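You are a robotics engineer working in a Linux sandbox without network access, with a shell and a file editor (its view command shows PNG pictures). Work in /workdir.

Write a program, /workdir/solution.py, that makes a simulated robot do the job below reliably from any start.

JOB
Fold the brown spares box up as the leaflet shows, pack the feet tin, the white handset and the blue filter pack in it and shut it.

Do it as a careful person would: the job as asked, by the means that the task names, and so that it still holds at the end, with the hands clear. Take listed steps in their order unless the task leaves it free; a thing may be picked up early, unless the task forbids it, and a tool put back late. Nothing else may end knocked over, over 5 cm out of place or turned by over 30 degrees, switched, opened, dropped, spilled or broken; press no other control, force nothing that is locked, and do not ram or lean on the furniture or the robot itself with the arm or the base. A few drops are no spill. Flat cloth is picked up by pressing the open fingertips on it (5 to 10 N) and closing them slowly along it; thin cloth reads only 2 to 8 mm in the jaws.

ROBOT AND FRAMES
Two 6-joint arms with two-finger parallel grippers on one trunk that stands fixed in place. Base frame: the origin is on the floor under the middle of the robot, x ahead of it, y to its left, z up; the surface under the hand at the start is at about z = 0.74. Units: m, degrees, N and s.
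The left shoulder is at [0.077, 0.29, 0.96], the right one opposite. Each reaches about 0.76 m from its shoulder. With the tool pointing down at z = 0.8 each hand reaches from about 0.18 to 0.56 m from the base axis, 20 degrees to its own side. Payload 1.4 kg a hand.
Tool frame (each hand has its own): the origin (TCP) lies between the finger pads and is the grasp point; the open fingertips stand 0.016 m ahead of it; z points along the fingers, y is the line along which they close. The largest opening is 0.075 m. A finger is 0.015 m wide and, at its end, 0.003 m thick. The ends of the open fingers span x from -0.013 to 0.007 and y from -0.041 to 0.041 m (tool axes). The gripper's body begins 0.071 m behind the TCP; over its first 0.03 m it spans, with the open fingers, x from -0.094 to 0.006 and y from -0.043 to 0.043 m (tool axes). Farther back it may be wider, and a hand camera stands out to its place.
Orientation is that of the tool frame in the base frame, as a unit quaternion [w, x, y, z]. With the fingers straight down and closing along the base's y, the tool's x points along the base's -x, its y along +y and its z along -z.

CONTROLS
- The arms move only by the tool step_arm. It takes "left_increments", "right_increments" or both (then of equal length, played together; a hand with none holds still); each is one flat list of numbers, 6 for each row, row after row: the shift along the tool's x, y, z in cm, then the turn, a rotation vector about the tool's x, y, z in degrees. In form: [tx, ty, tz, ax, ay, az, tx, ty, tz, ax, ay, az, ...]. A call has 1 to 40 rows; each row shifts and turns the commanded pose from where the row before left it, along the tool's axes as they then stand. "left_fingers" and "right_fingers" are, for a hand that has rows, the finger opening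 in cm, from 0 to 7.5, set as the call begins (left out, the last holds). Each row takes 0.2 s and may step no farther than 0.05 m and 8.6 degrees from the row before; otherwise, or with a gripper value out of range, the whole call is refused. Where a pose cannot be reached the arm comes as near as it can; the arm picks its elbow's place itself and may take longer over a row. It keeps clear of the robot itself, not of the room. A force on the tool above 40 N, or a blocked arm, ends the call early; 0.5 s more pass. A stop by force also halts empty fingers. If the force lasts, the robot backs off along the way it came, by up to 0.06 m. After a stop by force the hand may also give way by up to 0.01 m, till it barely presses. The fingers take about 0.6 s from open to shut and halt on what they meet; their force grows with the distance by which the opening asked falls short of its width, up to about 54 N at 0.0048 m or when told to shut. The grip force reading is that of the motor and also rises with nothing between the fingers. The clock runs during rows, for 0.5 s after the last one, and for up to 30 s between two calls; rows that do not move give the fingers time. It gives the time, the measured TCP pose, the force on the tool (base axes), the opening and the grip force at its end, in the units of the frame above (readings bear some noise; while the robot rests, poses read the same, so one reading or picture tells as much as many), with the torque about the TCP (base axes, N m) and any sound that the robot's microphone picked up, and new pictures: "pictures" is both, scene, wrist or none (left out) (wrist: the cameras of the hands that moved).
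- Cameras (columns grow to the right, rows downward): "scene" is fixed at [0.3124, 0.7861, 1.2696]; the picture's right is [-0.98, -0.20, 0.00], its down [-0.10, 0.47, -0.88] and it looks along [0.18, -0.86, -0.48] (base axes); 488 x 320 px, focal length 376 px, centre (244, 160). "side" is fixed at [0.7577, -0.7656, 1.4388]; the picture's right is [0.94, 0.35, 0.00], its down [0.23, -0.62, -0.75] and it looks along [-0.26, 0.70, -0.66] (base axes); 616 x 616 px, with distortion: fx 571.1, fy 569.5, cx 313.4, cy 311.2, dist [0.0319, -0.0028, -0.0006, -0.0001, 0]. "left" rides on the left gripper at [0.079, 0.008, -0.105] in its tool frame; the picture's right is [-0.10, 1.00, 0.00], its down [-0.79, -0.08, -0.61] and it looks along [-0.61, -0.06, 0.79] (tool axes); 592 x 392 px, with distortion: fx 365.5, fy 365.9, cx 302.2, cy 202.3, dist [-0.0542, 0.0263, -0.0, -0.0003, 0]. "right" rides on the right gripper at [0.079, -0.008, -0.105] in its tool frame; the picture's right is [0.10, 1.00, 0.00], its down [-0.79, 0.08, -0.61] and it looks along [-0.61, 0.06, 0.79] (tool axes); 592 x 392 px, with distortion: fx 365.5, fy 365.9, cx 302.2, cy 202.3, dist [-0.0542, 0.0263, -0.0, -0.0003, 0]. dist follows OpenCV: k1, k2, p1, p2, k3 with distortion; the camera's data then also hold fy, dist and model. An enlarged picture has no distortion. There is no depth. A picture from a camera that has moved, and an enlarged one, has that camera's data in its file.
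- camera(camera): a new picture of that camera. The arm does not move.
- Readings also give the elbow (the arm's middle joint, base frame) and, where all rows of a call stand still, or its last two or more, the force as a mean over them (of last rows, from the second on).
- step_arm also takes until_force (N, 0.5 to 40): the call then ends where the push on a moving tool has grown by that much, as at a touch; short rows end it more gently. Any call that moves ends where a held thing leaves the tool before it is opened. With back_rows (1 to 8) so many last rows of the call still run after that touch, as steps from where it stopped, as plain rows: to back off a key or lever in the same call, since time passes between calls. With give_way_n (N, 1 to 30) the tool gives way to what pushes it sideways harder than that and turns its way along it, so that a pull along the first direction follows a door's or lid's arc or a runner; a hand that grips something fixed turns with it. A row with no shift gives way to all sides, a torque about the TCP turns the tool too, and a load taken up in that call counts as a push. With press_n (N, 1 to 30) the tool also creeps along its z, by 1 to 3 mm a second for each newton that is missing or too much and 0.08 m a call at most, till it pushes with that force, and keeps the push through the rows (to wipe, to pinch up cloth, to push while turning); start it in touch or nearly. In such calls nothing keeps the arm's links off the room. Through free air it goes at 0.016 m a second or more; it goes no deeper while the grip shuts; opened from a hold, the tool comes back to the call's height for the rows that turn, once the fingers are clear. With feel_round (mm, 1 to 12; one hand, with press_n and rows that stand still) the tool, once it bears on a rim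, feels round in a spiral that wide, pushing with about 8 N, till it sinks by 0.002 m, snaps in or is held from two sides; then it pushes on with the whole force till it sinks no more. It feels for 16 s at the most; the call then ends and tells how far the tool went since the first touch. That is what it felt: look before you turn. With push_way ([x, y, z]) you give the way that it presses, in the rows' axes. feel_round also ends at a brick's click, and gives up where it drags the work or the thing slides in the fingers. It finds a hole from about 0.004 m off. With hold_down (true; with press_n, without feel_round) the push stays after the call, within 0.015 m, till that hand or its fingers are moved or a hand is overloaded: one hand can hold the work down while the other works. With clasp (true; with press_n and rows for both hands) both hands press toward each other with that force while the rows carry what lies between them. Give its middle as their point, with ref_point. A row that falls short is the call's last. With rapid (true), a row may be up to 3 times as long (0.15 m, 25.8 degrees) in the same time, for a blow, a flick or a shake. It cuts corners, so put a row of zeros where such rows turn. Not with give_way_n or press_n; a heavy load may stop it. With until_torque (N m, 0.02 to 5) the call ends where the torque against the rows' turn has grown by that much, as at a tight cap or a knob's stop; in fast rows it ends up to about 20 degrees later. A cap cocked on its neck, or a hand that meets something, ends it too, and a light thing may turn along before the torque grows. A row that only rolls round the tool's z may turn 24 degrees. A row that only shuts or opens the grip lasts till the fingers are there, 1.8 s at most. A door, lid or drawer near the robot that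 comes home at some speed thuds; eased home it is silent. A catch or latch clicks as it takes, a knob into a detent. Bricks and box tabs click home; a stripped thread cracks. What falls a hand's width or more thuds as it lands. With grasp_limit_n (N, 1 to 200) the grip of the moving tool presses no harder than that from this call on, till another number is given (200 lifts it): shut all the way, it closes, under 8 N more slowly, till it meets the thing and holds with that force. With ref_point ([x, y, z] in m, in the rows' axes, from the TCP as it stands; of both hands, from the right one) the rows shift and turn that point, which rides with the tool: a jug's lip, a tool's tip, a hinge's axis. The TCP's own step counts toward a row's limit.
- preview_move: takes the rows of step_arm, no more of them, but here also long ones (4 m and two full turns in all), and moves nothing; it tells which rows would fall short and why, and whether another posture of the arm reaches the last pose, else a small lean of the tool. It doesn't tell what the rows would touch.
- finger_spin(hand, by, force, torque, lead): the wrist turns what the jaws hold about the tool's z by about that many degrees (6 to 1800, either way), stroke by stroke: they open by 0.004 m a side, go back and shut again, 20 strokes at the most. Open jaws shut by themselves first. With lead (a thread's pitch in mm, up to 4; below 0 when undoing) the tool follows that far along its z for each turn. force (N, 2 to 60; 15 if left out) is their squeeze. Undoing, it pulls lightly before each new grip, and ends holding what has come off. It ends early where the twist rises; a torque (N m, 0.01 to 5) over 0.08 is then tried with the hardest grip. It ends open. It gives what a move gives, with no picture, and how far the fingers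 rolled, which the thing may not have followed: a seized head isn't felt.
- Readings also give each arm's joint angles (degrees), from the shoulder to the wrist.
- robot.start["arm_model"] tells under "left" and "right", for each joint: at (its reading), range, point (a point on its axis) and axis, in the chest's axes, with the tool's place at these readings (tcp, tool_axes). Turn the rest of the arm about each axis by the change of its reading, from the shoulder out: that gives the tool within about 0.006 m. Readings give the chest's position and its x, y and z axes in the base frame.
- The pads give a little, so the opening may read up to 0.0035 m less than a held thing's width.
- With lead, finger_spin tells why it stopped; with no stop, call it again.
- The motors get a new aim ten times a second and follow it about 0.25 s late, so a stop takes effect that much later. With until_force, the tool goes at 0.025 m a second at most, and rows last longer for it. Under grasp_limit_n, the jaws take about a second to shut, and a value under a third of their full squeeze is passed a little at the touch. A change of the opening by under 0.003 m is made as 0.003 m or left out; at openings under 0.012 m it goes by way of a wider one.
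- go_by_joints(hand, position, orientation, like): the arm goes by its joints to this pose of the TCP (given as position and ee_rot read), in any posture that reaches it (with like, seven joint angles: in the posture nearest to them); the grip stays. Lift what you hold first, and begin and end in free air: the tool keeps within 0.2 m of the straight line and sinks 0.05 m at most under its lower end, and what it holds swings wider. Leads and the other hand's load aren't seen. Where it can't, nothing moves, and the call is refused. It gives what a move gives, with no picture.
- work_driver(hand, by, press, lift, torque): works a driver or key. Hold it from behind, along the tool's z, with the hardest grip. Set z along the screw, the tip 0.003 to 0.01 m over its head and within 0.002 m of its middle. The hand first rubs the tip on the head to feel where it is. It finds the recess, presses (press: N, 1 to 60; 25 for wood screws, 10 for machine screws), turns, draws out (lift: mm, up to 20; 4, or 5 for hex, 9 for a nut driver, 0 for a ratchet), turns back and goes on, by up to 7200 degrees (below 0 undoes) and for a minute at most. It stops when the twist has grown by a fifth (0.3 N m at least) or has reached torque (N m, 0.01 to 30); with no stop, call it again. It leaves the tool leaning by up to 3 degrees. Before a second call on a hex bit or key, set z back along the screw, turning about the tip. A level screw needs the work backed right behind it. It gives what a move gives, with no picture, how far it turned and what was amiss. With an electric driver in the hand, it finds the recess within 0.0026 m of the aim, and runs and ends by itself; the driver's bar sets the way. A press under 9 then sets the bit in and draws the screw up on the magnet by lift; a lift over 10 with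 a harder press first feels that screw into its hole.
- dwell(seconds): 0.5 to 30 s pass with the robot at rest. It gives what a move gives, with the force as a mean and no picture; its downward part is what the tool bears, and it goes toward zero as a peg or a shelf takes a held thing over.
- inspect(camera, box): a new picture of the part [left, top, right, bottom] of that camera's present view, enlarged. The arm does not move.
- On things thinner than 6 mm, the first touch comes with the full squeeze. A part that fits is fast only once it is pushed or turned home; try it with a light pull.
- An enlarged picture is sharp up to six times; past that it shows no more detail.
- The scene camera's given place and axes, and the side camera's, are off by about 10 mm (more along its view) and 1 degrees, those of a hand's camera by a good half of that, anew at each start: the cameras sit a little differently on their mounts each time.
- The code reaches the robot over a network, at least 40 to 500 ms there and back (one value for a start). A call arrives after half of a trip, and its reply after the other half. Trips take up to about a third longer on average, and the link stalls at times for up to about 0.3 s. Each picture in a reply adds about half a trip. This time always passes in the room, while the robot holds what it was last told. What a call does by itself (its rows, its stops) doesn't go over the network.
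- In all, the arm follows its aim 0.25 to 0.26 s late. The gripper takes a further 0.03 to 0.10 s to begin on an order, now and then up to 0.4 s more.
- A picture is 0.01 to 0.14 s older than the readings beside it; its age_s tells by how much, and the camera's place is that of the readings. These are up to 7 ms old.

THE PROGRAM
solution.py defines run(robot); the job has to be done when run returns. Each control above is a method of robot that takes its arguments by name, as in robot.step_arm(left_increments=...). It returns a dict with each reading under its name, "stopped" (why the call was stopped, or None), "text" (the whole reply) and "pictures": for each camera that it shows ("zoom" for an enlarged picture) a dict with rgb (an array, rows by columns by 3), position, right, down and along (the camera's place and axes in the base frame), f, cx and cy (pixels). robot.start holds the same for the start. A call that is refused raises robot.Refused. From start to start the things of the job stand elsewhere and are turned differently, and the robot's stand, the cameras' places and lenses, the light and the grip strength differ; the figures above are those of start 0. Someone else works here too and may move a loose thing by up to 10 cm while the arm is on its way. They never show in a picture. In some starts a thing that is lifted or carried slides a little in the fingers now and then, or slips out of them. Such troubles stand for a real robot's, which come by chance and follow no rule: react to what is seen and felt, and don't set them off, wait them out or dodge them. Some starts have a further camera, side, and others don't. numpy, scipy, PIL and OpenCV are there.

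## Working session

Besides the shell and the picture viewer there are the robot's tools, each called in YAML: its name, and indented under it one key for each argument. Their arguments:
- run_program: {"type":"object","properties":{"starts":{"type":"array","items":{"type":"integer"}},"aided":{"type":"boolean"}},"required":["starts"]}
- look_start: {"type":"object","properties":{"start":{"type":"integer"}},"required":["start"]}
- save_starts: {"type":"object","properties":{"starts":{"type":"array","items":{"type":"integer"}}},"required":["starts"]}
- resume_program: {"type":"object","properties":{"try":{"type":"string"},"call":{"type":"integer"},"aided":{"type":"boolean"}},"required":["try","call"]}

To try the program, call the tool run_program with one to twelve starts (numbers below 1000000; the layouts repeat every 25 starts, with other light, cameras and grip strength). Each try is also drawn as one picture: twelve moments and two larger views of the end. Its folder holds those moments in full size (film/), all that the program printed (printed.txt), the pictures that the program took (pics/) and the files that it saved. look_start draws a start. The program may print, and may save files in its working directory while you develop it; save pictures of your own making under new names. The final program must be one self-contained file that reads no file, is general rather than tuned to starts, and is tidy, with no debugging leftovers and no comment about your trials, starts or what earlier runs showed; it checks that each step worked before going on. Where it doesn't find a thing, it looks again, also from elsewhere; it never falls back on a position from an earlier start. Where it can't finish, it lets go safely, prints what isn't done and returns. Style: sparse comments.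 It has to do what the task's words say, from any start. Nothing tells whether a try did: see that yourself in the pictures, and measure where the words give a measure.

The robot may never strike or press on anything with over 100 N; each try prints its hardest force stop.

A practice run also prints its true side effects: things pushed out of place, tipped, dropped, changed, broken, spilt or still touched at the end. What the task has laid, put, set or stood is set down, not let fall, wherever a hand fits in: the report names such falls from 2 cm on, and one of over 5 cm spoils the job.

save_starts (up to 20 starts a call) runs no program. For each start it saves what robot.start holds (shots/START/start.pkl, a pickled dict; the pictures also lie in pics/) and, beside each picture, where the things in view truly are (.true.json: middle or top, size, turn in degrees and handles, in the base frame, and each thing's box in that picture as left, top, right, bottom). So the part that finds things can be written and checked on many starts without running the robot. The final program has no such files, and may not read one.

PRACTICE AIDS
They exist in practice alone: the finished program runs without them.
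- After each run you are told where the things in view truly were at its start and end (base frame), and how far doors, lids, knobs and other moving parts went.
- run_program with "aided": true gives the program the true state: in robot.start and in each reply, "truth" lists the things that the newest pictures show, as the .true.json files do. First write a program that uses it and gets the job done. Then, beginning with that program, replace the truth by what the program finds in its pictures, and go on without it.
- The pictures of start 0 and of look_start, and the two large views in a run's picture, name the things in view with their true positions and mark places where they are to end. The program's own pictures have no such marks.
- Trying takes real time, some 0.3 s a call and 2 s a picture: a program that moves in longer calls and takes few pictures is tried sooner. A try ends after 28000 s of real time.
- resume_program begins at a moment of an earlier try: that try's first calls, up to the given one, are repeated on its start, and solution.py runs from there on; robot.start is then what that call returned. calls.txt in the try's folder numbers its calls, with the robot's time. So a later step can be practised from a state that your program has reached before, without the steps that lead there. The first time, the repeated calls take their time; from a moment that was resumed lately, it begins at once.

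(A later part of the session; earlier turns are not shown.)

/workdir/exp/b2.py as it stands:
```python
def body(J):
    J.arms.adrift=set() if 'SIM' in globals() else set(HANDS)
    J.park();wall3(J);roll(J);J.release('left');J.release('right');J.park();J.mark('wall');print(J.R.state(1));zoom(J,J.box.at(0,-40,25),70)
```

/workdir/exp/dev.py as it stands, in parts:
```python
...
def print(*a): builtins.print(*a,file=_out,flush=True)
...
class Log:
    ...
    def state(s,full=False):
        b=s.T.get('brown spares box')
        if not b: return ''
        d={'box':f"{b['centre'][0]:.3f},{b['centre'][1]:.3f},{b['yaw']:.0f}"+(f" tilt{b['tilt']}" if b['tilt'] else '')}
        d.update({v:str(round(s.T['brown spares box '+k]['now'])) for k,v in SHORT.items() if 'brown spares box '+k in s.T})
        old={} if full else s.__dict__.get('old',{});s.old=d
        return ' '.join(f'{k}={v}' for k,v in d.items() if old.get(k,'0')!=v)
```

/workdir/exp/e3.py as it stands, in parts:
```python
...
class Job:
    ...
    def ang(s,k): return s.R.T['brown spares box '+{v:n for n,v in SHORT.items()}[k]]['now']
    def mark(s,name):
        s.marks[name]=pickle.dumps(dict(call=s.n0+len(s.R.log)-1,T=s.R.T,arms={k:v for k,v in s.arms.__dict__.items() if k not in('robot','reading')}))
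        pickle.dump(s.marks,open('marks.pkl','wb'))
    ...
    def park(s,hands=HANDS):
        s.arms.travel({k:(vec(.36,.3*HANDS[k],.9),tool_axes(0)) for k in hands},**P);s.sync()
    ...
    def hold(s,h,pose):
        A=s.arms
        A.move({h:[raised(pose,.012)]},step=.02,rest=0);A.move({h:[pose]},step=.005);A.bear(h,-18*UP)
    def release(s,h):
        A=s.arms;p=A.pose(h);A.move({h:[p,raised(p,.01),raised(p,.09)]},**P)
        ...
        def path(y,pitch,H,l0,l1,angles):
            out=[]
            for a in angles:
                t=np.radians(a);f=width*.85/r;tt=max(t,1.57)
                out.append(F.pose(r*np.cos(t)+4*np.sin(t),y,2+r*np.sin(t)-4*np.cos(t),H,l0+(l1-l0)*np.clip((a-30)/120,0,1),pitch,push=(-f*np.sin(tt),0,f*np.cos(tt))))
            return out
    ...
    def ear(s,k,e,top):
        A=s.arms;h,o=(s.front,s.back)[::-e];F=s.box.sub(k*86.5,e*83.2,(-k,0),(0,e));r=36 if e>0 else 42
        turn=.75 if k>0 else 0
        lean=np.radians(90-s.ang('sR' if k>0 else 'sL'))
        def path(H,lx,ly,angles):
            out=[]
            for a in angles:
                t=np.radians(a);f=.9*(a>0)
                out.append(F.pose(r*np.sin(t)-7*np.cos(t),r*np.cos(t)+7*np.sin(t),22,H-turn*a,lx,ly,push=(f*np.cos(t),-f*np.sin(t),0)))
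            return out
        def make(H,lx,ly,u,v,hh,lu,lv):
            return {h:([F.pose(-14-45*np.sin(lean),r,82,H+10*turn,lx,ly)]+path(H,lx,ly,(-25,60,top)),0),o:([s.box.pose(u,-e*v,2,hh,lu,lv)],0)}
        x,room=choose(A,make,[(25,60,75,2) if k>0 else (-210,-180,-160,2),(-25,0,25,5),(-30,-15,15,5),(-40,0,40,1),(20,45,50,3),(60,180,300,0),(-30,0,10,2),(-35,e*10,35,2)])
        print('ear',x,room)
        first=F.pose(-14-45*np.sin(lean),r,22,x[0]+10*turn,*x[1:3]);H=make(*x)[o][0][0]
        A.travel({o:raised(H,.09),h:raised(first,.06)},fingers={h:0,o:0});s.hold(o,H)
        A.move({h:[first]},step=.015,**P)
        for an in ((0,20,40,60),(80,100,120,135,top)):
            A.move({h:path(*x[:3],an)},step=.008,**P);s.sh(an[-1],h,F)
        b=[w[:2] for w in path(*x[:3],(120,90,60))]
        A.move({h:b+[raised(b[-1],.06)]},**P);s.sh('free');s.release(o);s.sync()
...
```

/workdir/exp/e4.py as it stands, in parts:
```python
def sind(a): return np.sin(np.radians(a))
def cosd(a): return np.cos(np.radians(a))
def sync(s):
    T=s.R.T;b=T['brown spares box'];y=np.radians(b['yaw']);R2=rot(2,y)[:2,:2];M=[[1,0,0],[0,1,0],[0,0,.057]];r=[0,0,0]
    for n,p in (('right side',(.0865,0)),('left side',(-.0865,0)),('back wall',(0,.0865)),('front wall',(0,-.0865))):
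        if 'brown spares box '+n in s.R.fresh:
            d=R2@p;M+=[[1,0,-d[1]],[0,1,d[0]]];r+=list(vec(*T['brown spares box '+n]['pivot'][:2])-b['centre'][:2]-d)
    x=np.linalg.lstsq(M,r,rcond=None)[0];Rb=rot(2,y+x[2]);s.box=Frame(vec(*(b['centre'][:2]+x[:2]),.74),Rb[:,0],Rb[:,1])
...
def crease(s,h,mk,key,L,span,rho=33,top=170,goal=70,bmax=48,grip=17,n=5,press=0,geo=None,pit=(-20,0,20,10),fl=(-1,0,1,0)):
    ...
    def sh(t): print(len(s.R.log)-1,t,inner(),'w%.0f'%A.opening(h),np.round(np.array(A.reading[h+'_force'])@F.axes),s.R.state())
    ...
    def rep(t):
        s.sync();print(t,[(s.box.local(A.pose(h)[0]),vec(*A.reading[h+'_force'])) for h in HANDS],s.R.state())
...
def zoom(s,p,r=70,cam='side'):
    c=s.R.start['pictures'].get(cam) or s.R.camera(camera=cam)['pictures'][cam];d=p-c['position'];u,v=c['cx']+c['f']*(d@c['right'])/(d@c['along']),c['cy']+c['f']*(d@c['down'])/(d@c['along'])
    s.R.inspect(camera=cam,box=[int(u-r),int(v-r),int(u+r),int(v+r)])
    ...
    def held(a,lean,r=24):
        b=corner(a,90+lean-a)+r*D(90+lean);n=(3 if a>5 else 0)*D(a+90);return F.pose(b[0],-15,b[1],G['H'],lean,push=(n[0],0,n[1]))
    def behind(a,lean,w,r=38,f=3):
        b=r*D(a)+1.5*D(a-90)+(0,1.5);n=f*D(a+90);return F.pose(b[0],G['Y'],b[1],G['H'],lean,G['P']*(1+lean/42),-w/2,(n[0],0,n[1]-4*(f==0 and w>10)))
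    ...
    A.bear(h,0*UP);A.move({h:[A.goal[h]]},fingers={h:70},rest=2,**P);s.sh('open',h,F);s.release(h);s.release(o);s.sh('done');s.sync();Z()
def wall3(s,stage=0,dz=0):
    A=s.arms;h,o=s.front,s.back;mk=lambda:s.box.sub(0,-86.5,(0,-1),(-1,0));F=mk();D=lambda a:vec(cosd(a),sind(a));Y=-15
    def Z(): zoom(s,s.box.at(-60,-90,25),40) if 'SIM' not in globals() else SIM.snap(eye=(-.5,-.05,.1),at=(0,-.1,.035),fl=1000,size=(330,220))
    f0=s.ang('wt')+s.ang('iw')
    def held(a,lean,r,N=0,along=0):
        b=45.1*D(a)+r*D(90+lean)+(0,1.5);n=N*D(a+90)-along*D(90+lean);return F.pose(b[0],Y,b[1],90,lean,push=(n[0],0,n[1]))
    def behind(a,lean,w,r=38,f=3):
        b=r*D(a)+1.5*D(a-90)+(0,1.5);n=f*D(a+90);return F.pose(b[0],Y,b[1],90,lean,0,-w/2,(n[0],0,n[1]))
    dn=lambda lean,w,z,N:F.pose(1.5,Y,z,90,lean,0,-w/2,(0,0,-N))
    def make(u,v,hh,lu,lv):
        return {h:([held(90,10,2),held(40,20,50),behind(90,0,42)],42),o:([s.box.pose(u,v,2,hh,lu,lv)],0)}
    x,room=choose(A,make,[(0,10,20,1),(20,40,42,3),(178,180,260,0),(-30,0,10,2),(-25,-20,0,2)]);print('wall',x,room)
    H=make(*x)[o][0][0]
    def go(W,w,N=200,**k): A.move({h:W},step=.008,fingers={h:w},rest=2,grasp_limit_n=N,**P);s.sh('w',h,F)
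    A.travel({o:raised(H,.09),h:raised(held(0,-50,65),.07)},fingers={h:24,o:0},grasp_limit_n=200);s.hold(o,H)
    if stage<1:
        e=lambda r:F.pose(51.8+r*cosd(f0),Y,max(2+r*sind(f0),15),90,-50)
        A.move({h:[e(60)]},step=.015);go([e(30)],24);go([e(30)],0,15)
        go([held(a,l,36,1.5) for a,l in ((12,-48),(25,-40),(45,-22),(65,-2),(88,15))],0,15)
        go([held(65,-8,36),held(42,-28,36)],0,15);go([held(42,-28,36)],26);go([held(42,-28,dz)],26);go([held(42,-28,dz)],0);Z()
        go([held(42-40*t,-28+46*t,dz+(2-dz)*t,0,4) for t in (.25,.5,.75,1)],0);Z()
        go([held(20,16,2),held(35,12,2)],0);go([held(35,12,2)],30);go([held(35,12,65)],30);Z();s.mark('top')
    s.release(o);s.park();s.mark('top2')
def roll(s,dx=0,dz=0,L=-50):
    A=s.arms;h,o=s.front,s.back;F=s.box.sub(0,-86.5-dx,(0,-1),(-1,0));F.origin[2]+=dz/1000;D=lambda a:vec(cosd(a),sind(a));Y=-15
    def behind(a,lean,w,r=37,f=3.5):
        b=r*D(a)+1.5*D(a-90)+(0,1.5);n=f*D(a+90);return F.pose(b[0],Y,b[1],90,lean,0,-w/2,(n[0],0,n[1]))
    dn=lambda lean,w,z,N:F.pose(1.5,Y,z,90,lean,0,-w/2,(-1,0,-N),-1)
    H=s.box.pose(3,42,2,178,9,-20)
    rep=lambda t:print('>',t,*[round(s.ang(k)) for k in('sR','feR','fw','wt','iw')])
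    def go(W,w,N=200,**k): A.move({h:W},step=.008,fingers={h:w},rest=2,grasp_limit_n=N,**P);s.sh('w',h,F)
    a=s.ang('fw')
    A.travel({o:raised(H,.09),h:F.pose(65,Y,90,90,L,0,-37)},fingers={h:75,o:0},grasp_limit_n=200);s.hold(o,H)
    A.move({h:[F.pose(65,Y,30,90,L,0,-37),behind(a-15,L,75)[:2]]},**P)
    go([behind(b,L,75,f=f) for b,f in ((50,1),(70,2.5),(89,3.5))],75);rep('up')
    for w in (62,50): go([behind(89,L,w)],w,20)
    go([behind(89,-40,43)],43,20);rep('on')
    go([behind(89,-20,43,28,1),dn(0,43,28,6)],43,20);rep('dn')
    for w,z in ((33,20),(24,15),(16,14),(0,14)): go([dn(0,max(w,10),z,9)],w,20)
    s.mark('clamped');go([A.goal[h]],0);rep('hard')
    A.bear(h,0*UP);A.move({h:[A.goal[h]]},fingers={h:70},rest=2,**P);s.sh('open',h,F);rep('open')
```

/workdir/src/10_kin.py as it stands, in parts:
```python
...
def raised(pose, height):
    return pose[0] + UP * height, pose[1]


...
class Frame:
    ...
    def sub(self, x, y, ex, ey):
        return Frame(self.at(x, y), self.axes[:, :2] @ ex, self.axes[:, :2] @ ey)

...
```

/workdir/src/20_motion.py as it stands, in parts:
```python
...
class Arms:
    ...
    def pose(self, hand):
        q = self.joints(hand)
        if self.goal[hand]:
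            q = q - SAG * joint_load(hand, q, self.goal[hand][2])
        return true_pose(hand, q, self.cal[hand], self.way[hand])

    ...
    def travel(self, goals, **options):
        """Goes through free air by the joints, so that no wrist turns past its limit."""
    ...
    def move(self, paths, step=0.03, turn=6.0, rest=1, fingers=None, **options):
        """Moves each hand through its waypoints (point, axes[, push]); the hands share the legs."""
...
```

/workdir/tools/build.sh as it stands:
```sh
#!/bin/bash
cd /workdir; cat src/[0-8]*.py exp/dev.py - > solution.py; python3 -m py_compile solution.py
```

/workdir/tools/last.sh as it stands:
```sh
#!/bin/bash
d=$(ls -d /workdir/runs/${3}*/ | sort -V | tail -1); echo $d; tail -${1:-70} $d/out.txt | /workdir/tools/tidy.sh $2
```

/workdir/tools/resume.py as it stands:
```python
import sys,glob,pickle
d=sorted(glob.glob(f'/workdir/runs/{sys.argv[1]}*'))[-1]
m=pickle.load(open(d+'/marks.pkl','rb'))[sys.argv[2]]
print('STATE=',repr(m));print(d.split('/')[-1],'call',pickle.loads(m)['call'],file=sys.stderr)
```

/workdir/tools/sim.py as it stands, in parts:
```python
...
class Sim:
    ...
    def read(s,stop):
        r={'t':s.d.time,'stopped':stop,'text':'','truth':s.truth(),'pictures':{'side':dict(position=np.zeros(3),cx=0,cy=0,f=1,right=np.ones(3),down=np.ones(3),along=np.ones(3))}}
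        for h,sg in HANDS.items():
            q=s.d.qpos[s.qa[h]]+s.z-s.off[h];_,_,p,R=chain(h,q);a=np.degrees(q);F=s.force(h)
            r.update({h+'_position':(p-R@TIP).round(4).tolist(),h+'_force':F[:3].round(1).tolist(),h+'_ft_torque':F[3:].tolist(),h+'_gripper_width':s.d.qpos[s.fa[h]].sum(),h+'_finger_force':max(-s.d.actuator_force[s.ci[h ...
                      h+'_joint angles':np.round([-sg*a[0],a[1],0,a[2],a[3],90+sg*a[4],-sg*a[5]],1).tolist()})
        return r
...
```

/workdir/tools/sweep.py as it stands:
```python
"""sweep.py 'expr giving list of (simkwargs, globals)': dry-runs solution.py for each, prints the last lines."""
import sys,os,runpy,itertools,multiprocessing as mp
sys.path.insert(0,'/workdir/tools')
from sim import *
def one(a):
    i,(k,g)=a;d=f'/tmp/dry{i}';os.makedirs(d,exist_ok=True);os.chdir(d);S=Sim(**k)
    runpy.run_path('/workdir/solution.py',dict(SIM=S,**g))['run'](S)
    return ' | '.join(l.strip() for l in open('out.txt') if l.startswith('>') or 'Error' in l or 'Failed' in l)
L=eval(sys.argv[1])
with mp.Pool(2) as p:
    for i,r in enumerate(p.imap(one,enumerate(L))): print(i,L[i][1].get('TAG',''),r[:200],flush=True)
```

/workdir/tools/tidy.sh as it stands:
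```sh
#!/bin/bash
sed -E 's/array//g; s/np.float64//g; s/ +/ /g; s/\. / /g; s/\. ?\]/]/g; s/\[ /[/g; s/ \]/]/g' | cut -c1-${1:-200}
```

resume_program:
  try: "034_start0"
  call: 586
  aided: true

```text
start 0: the program ran to its end; ended at 669 s after 88 calls; force stops 1, the hardest at 40 N; side effects: none; picture: runs/040_start0/film.png
truly, at the start (base frame, m): brown spares box middle [0.451, -0.047, 0.742], turned -158.0 degrees; feet tin middle [0.399, 0.304, 0.752], turned -49.0 degrees; brown spares box inside top [0.451, -0.048, 0.744], turned -158.0 degrees; white handset middle [0.643, 0.059, 0.748], turned 117.0 degrees; blue filter pack middle [0.663, -0.431, 0.75], turned -158.0 degrees; brown spares box right back ear middle [0.39, -0.188, 0.742], turned to -0.0 degrees (shut 90.0, open 0.0); brown spares box inner wall middle [0.391, 0.102, 0.742], turned to -0.0 degrees (shut 90.0, open 0.0); brown spares box right side middle [0.349, -0.088, 0.742], turned to 0.1 degrees (shut 90.0, open 0.0); brown spares box wall top middle [0.4, 0.079, 0.742], turned to -0.0 degrees (shut 90.0, open 0.0); brown spares box right front ear middle [0.308, 0.016, 0.742], turned to 0.0 degrees (shut 90.0, open 0.0); brown spares box front wall middle [0.41, 0.055, 0.742], turned to -0.0 degrees (shut 90.0, open 0.0); brown spares box right lid wing middle [0.44, -0.285, 0.742], turned to 0.0 degrees (shut 90.0, open 0.0); brown spares box back wall middle [0.492, -0.148, 0.742], turned to 0.0 degrees (shut 90.0, open 0.0); brown spares box left front ear middle [0.51, 0.098, 0.743], turned to -0.0 degrees (shut 90.0, open 0.0); brown spares box lid middle [0.531, -0.245, 0.742], turned to -0.0 degrees (shut 90.0, open 0.0); brown spares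 box left back ear middle [0.592, -0.107, 0.743], turned to -0.0 degrees (shut 90.0, open 0.0)
truly, at the end (base frame, m): brown spares box middle [0.383, 0.027, 0.742], turned 175.0 degrees; feet tin middle [0.399, 0.304, 0.752], turned -49.0 degrees; brown spares box inside top [0.383, 0.025, 0.743], turned 175.0 degrees; white handset middle [0.643, 0.059, 0.748], turned 117.0 degrees; blue filter pack middle [0.663, -0.431, 0.75], turned -158.0 degrees; brown spares box lid flap middle [0.359, -0.265, 0.76], turned to 93.8 degrees (shut 90.0, open 0.0); brown spares box inner wall middle [0.392, 0.13, 0.804], turned to 25.5 degrees (shut 90.0, open 0.0); brown spares box left lid wing middle [0.448, -0.195, 0.759], turned to 87.2 degrees (shut 90.0, open 0.0); brown spares box lid middle [0.365, -0.185, 0.741], turned to -0.0 degrees (shut 90.0, open 0.0); brown spares box wall top middle [0.392, 0.14, 0.781], turned to 39.1 degrees (shut 90.0, open 0.0); brown spares box right lid wing middle [0.282, -0.182, 0.759], turned to 85.7 degrees (shut 90.0, open 0.0); brown spares box right front ear middle [0.328, 0.12, 0.769], turned to 79.9 degrees (shut 90.0, open 0.0); brown spares box front wall middle [0.391, 0.127, 0.76], turned to 52.8 degrees (shut 90.0, open 0.0); brown spares box left front ear middle [0.452, 0.107, 0.768], turned to 85.4 degrees (shut 90.0, open 0.0); folded orange t-shirt middle [0.433, -0.508, 0.771], turned -89.0 degrees; folded orange t-shirt middle [0.431, -0.505, 0.75], turned -91.0 degrees
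truly, parts that move: brown spares box right back ear turns from 90 (shut) to 0 (open) degrees: -0 at the start, -0 to 82.3 on the way, 82.1 at the end; brown spares box inner wall turns from 90 (shut) to 0 (open) degrees: -0 at the start, -0 to 52.8 on the way, 25.5 at the end; brown spares box right side turns from 90 (shut) to 0 (open) degrees: 0.1 at the start, 0.1 to 92.2 on the way, 79.9 at the end; brown spares box wall top turns from 90 (shut) to 0 (open) degrees: -0 at the start, -0 to 74.5 on the way, 39.1 at the end; brown spares box right front ear turns from 90 (shut) to 0 (open) degrees: 0 at the start, 0 to 107.1 on the way, 79.9 at the end; brown spares box front wall turns from 90 (shut) to 0 (open) degrees: -0 at the start, -0.8 to 92.6 on the way, 52.8 at the end; brown spares box right lid wing turns from 90 (shut) to 0 (open) degrees: 0 at the start, 0 to 85.7 on the way, 85.7 at the end; brown spares box back wall turns from 90 (shut) to 0 (open) degrees: 0 at the start, 0 to 0.2 on the way, -0 at the end
```

```bash
cd /workdir && tools/last.sh 100 200
```

```text
/workdir/runs/040_start0/
wall [10.3 40.4 178 3.7 -21.7] 25.586955054216446
16 w [80.2 -15.8 12.8] w24 [1.9 2.3 -0.7] box=0.382,0.028,175 sR=80 sL=84 feR=78 feL=85 beR=82 beL=85 wt=6 iw=18 wR=86 wL=87 fl=94
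18 w [75.2 -15.4 19.2] w2 [1.7 1.3 -0.2] wt=10 iw=28
20 w [-0.7 -16.1 79.4] w3 [4.2 -2 -0.8] box=0.383,0.028,175 sR=77 feR=88 feL=89 fw=84 wt=8 iw=15
22 w [51.9 -15 61.6] w3 [0.5 1.8 1] feR=78 feL=85 fw=43 wt=6 iw=14
24 w [50.1 -15.4 62.5] w26 [0.1 0.5 0.4] fw=42
26 w [35.9 -14.9 32.1] w26 [0.3 0.8 1.6] 
28 w [35.4 -15.2 31.8] w2 [2 0.6 5] wt=16 iw=6
32 w [45 -15.5 18.9] w3 [-0.2 2.8 11.4] fw=21 wt=74 iw=16
36 w [38.6 -15.1 30.2] w2 [-0.3 3.3 0.6] fw=37 wt=59 iw=8
38 w [37 -15.5 27.7] w30 [-2 2.1 -0.2] wt=39 iw=14
40 w [24.7 -15.3 87.8] w30 [0.3 0.1 -1.3] fw=38
58 w [-18.2 -15.7 62.5] w75 [3.8 1.3 -0.6] sR=76 sL=80 feR=91 feL=88 beL=78 fw=85 wt=38
> up 76 91 85 38 14
60 w [-16.6 -15.7 61.1] w64 [2.9 -0.1 0.6] feR=96 feL=93 fw=89 wt=37
62 w [-13.4 -15.7 58.1] w50 [2 -0.1 2] feR=100 feL=99 beL=77 fw=92 wt=36
64 w [-15.3 -16.5 51.8] w45 [2.8 -0.3 -1.8] sR=77 feR=103 feL=105 fw=93 wt=41 iw=20
> on 77 103 93 41 20
66 w [-15.5 -17 51.3] w44 [4 -0.9 17.7] box=0.383,0.027,175 sR=81 sL=81 feR=106 feL=106 wt=40 iw=50
> dn 81 106 93 40 50
68 w [-17.5 -18 48] w35 [0.7 0.1 27.1] sR=82 sL=82 feR=105 fw=92 wt=41 iw=53
70 w [-15.1 -18.7 47.3] w31 [1 -1.4 29.1] sR=83 sL=83 feR=106 wt=45 iw=49
72 w [-13.3 -16.1 49.1] w26 [0.9 0.3 23.6] sR=84 sL=84 wt=48 iw=47
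74 w [-11.3 -16.6 48.1] w22 [-0.1 -0.5 22.5] wt=50 iw=46
76 w [-7.8 -15.7 50.4] w0 [-0.4 0.3 22.4] sR=86 sL=86 feR=107 feL=108 fw=91 wt=67 iw=24
> hard 86 107 91 67 24
80 open [-3.4 -16.4 50.6] w70 [-0.3 -1.1 1.3] sR=84 sL=84 feR=97 feL=97 wt=58 iw=31
> open 84 97 91 58 31
box=0.383,0.027,175 sR=80 sL=82 feR=80 feL=85 beR=82 beL=77 fw=53 wt=39 iw=26 wR=86 wL=87 fl=94
```

```bash
cd /workdir
python3 - <<'E'
s=open('/workdir/exp/e4.py').read()
s=s.replace("def wall3(s,stage=0,dz=0)","def wall3(s,stage=0,dz=2)")
s=s.replace("""        go([held(20,16,2),held(35,12,2)],0)""","""        go([held(0,18,2,0,7)],7);go([held(0,18,2,0,7)],0);go([held(0,18,2,0,7)],0)
        go([held(20,16,3),held(35,12,3)],0)""")
a=s.index("    go([behind(b,L,75,f=f)");b=s.index("    s.mark('clamped');go([A.goal[h]],0)")
s=s[:a]+"""    dn=lambda a,w,z,N:F.pose(1.5+z*cosd(a)*1.5,Y,z,90,0,0,-w/2,(0,0,-N),-1)
    go([behind(b,L,75,f=f) for b,f in ((50,1),(70,2.5),(83,3))],75);rep('up')
    for w in (62,50): go([behind(81,L,w,f=2.5)],w,20)
    go([behind(81,-40,45,f=2)],45,20);rep('on')
    go([behind(81,-20,45,28,1),dn(81,45,28,6)],45,20);rep('dn')
    for a,w,z in ((83,35,20),(86,25,15),(88,16,14),(90,0,14)): go([dn(a,max(w,10),z,9)],w,20)
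"""+s[b:]
open('/workdir/exp/e4.py','w').write(s)
E
cp exp/b2.py /tmp/b.py; echo "def body(J): J.park();roll(J,*globals().get('ARG',()))" | cat exp/e3.py exp/e4.py - | tools/build.sh && python3 tools/sweep.py "[(dict(box=(.375,.03,178),mu=(.8,.5,1),pre={'side':sd,'ear':150,'wing':165,'flap':168,'top':105,'inner wall':45,'front wall':80}),dict(TAG=(sd,dx),ARG=(dx,))) for sd in (130,142) for dx in(-3,0,3)]"
```

```text
0 (130, -3) > up 71 94 76 54 20 | > on 72 102 82 54 20 | > dn 84 125 94 59 31 | > hard 87 113 86 84 9 | > open 84 110 87 67 27
1 (130, 0) > up 71 93 75 54 20 | > on 72 99 79 55 20 | > dn 84 125 94 59 30 | > hard 91 121 91 87 8 | > open 85 108 88 69 23
2 (130, 3) > up 71 92 73 54 20 | > on 71 96 77 55 20 | > dn 84 125 94 60 30 | > hard 93 116 91 68 41 | > open 82 100 82 61 32
3 (142, -3) > up 77 89 76 55 20 | > on 78 94 80 56 22 | > dn 88 109 91 64 38 | > hard 88 90 90 66 115 | > open 88 90 89 70 108
4 (142, 0) > up 77 87 75 56 20 | > on 78 91 78 56 22 | > dn 88 109 91 65 38 | > hard 88 90 89 73 108 | > open 88 90 89 71 107
5 (142, 3) > up 77 86 74 56 20 | > on 77 89 75 58 22 | > dn 88 111 91 64 36 | > hard 88 90 89 68 112 | > open 88 90 89 71 104
```

```bash
cd /workdir
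python3 - <<'E'
s=open('/workdir/exp/e3.py').read()
s=s.replace("lean=np.radians(90-s.ang('sR' if k>0 else 'sL'))","lean=np.radians(90-s.ang('sR' if k>0 else 'sL'));a0=min(s.ang('bf'[e<0]+'e'+'RL'[k<0]),0)")
s=s.replace("first=F.pose(-14-45*np.sin(lean),r,22,x[0]+10*turn,*x[1:3])","first=path(*x[:3],[a0-15-np.degrees(lean)])[0]")
s=s.replace("22,H-turn*a,lx,ly,push","22,H-turn*max(a,-10),lx,ly,push").replace("f=.9*(a>0)","f=.9*(a>a0)").replace("for an in ((0,20,40,60),","for an in ((a0,a0/2,0,20,40,60),")
open('/workdir/exp/e3.py','w').write(s)
E
cat >> exp/e4.py <<'E'
def flat2(s,h,o,F,lean,r=38,N=26):
    A=s.arms;H=s.box.pose(0,150,2,180,0,0)
    at=lambda a,N:F.pose(r*cosd(a)+3*sind(a),-20,2+r*sind(a)-3*cosd(a),90,lean,0,push=(-N*sind(min(a+10,168)),0,N*cosd(min(a+10,168))))
    A.travel({o:raised(H,.09),h:raised(at(45,0),.05)},fingers={h:0,o:0},grasp_limit_n=200);s.hold(o,H)
    A.move({h:[at(a,n) for a,n in ((45,0),(80,1),(100,3),(120,4),(135,5))]},step=.006,**P);s.sh('fl',h,F)
    for a,n in ((142,10),(148,17),(154,23),(160,N)):
        A.move({h:[at(a,n)]},rest=2,**P);s.sh('press',h,F)
    A.move({h:[at(a,0) for a in (145,120,100,70)]+[raised(at(70,0),.05)]},**P);s.release(o);s.sh('free');s.sync()
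E
cat > exp/b2.py <<'E'
def body(J):
    for k,l in ((1,-15),(-1,10)): flat2(J,'left','right',J.box.sub(k*86.5,0,(k,0),(0,1)),l)
    J.park();J.mark('sides')
    for e in (1,-1):
        for k in (1,-1): J.ear(k,e,150)
    J.park();J.mark('ears');print('EARS',J.R.state(1))
    crease(J,'left',lambda:J.box.sub(0,-135,(0,-1),(-1,0)),'iw',46.7,(-13,-12,-11,3),top=150,goal=21,bmax=20,geo=lambda:J.ang('wt')+J.ang('iw'),pit=(14,15,16,1),fl=(.5,.7,1,0),rho=28)
    J.park();J.mark('iw')
    wall3(J);roll(J);J.release('left');J.release('right');J.park();J.mark('wall');print(J.R.state(1));zoom(J,J.box.at(0,-40,25),70)
E
(python3 tools/resume.py 030 sides; cat exp/e3.py exp/e4.py exp/b2.py) | tools/build.sh
```

```text
030_start0 call 420
```

resume_program:
  try: "030_start0"
  call: 420
  aided: true

```text
start 0: the program ran to its end; ended at 410 s after 23 calls; force stops 0; side effects: none; picture: runs/041_start0/film.png
truly, at the start (base frame, m): brown spares box middle [0.451, -0.047, 0.742], turned -158.0 degrees; feet tin middle [0.399, 0.304, 0.752], turned -49.0 degrees; brown spares box inside top [0.451, -0.048, 0.744], turned -158.0 degrees; white handset middle [0.643, 0.059, 0.748], turned 117.0 degrees; blue filter pack middle [0.663, -0.431, 0.75], turned -158.0 degrees; brown spares box right back ear middle [0.39, -0.188, 0.742], turned to -0.0 degrees (shut 90.0, open 0.0); brown spares box inner wall middle [0.391, 0.102, 0.742], turned to -0.0 degrees (shut 90.0, open 0.0); brown spares box right side middle [0.349, -0.088, 0.742], turned to 0.1 degrees (shut 90.0, open 0.0); brown spares box wall top middle [0.4, 0.079, 0.742], turned to -0.0 degrees (shut 90.0, open 0.0); brown spares box right front ear middle [0.308, 0.016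, 0.742], turned to 0.0 degrees (shut 90.0, open 0.0); brown spares box front wall middle [0.41, 0.055, 0.742], turned to -0.0 degrees (shut 90.0, open 0.0); brown spares box right lid wing middle [0.44, -0.285, 0.742], turned to 0.0 degrees (shut 90.0, open 0.0); brown spares box back wall middle [0.492, -0.148, 0.742], turned to 0.0 degrees (shut 90.0, open 0.0); brown spares box left front ear middle [0.51, 0.098, 0.743], turned to -0.0 degrees (shut 90.0, open 0.0); brown spares box lid middle [0.531, -0.245, 0.742], turned to -0.0 degrees (shut 90.0, open 0.0); brown spares box left back ear middle [0.592, -0.107, 0.743], turned to -0.0 degrees (shut 90.0, open 0.0)
truly, at the end (base frame, m): brown spares box middle [0.368, 0.028, 0.742], turned 178.0 degrees; feet tin middle [0.399, 0.304, 0.752], turned -49.0 degrees; brown spares box inside top [0.368, 0.026, 0.743], turned 178.0 degrees; white handset middle [0.643, 0.059, 0.748], turned 117.0 degrees; blue filter pack middle [0.663, -0.431, 0.75], turned -158.0 degrees; brown spares box right side middle [0.281, 0.031, 0.764], turned to 88.7 degrees (shut 90.0, open 0.0); brown spares box back wall middle [0.365, -0.081, 0.742], turned to -0.0 degrees (shut 90.0, open 0.0); brown spares box right front ear middle [0.275, 0.141, 0.764], turned to -20.6 degrees (shut 90.0, open 0.0); brown spares box lid middle [0.361, -0.185, 0.741], turned to 0.0 degrees (shut 90.0, open 0.0); brown spares box left back ear middle [0.454, -0.083, 0.764], turned to 0.8 degrees (shut 90.0, open 0.0); brown spares box right back ear middle [0.269, -0.076, 0.764], turned to -20.8 degrees (shut 90.0, open 0.0); brown spares box left lid wing middle [0.444, -0.191, 0.759], turned to 87.3 degrees (shut 90.0, open 0.0); brown spares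 box right lid wing middle [0.278, -0.185, 0.759], turned to 85.7 degrees (shut 90.0, open 0.0); brown spares box lid flap middle [0.359, -0.265, 0.76], turned to 93.9 degrees (shut 90.0, open 0.0); brown spares box front wall middle [0.372, 0.137, 0.742], turned to 0.0 degrees (shut 90.0, open 0.0); brown spares box wall top middle [0.372, 0.163, 0.742], turned to -0.0 degrees (shut 90.0, open 0.0)
truly, parts that move: brown spares box right back ear turns from 90 (shut) to 0 (open) degrees: -0 at the start, -41.4 to -0 on the way, -20.8 at the end; brown spares box inner wall turns from 90 (shut) to 0 (open) degrees: -0 at the start, -0 to -0 on the way, -0 at the end; brown spares box right side turns from 90 (shut) to 0 (open) degrees: 0.1 at the start, 0.1 to 152.9 on the way, 88.7 at the end; brown spares box wall top turns from 90 (shut) to 0 (open) degrees: -0 at the start, -0 to -0 on the way, -0 at the end; brown spares box right front ear turns from 90 (shut) to 0 (open) degrees: 0 at the start, -41 to 0 on the way, -20.6 at the end; brown spares box front wall turns from 90 (shut) to 0 (open) degrees: -0 at the start, -0 to -0 on the way, 0 at the end; brown spares box right lid wing turns from 90 (shut) to 0 (open) degrees: 0 at the start, 0 to 85.7 on the way, 85.7 at the end; brown spares box back wall turns from 90 (shut) to 0 (open) degrees: 0 at the start, 0 to 0 on the way, -0 at the end
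```

```bash
cd /workdir && tools/last.sh 100 160
```

```text
/workdir/runs/041_start0/
10 fl [-24.7 -19.4 30.5] w0 [4.3 -0.5 3.9] box=0.368,0.028,178 sR=135 sL=81 feR=-1 feL=1 beR=-1 beL=1 wR=86 wL=87 fl=94
12 press [-27 -19.7 28.3] w0 [5.7 -1.4 9.6] sR=139 feR=-4 beR=-4
14 press [-28.8 -19.4 26.4] w0 [6.8 -0.1 17.3] sR=144 feR=-13 beR=-13
16 press [-30.7 -18.7 23.7] w0 [7.9 -0.8 26.4] sR=148 feR=-25 beR=-25
18 press [-31.3 -19.8 19.5] w0 [6.4 0 29.1] sR=152 feR=-37 beR=-38
22 free sR=89 feR=-21 beR=-21
 return self.send({h: c + c[-1:] * rest for h, c in commands.items()}, **options)
 ~~~~~~~~~^^^^^^^^^^^^^^^^^^^^^^^^^^^^^^^^^^^^^^^^^^^^^^^^^^^^^^^^^^^^^^^^
 File "solution.py", line 256, in send
 raise Failed(check)
<run_path>.Failed: left hand would fall short: row 6, 7, 8, 9 (row 6: the arm would meet the other arm; short by 0.016 m and 0.0 degrees; no clear posture reach
```

```bash
cd /workdir; ls; ls src exp tools runs; wc -l src/* exp/* tools/*
```

```text
__pycache__
exp
pics
runs
shots
solution.py
src
start0
tools
view
exp:
b1.py
b2.py
b3.py
b4.py
base0.py
dev.py
e1.py
e2.py
e3.py
e4.py
kin.py
pnp0.pkl

runs:
003_start11
004_start1
005_start0
005_start7
006_start5
007_start7
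008_start0
009_start0
010_start0
011_start0
012_start0
013_start0
014_start0
015_start0
016_start0
017_start0
018_start0
019_start0
020_start0
021_start0
022_start0
023_start0
024_start0
025_start0
026_start0
027_start0
028_start0
029_start0
030_start0
031_start0
032_start0
033_start0
034_start0
035_start0
036_start0
037_start0
038_start0
039_start0
040_start0
041_start0

src:
10_kin.py
20_motion.py
30_plan.py

tools:
build.sh
cam.py
colfit.py
colfit2.py
dry.py
last.sh
lib.py
mont.py
pnp0.py
pnp1.py
pnp2.py
resume.py
sim.py
sweep.py
tidy.sh
   185 src/10_kin.py
   150 src/20_motion.py
    76 src/30_plan.py
    15 exp/b1.py
     9 exp/b2.py
     7 exp/b3.py
     3 exp/b4.py
    13 exp/base0.py
    28 exp/dev.py
    20 exp/e1.py
    44 exp/e2.py
   123 exp/e3.py
   170 exp/e4.py
    47 exp/kin.py
   372 exp/pnp0.pkl
     2 tools/build.sh
    23 tools/cam.py
    34 tools/colfit.py
    45 tools/colfit2.py
     9 tools/dry.py
     2 tools/last.sh
    10 tools/lib.py
    15 tools/mont.py
    45 tools/pnp0.py
    40 tools/pnp1.py
    25 tools/pnp2.py
     4 tools/resume.py
   148 tools/sim.py
    11 tools/sweep.py
     2 tools/tidy.sh
  1677 total
```

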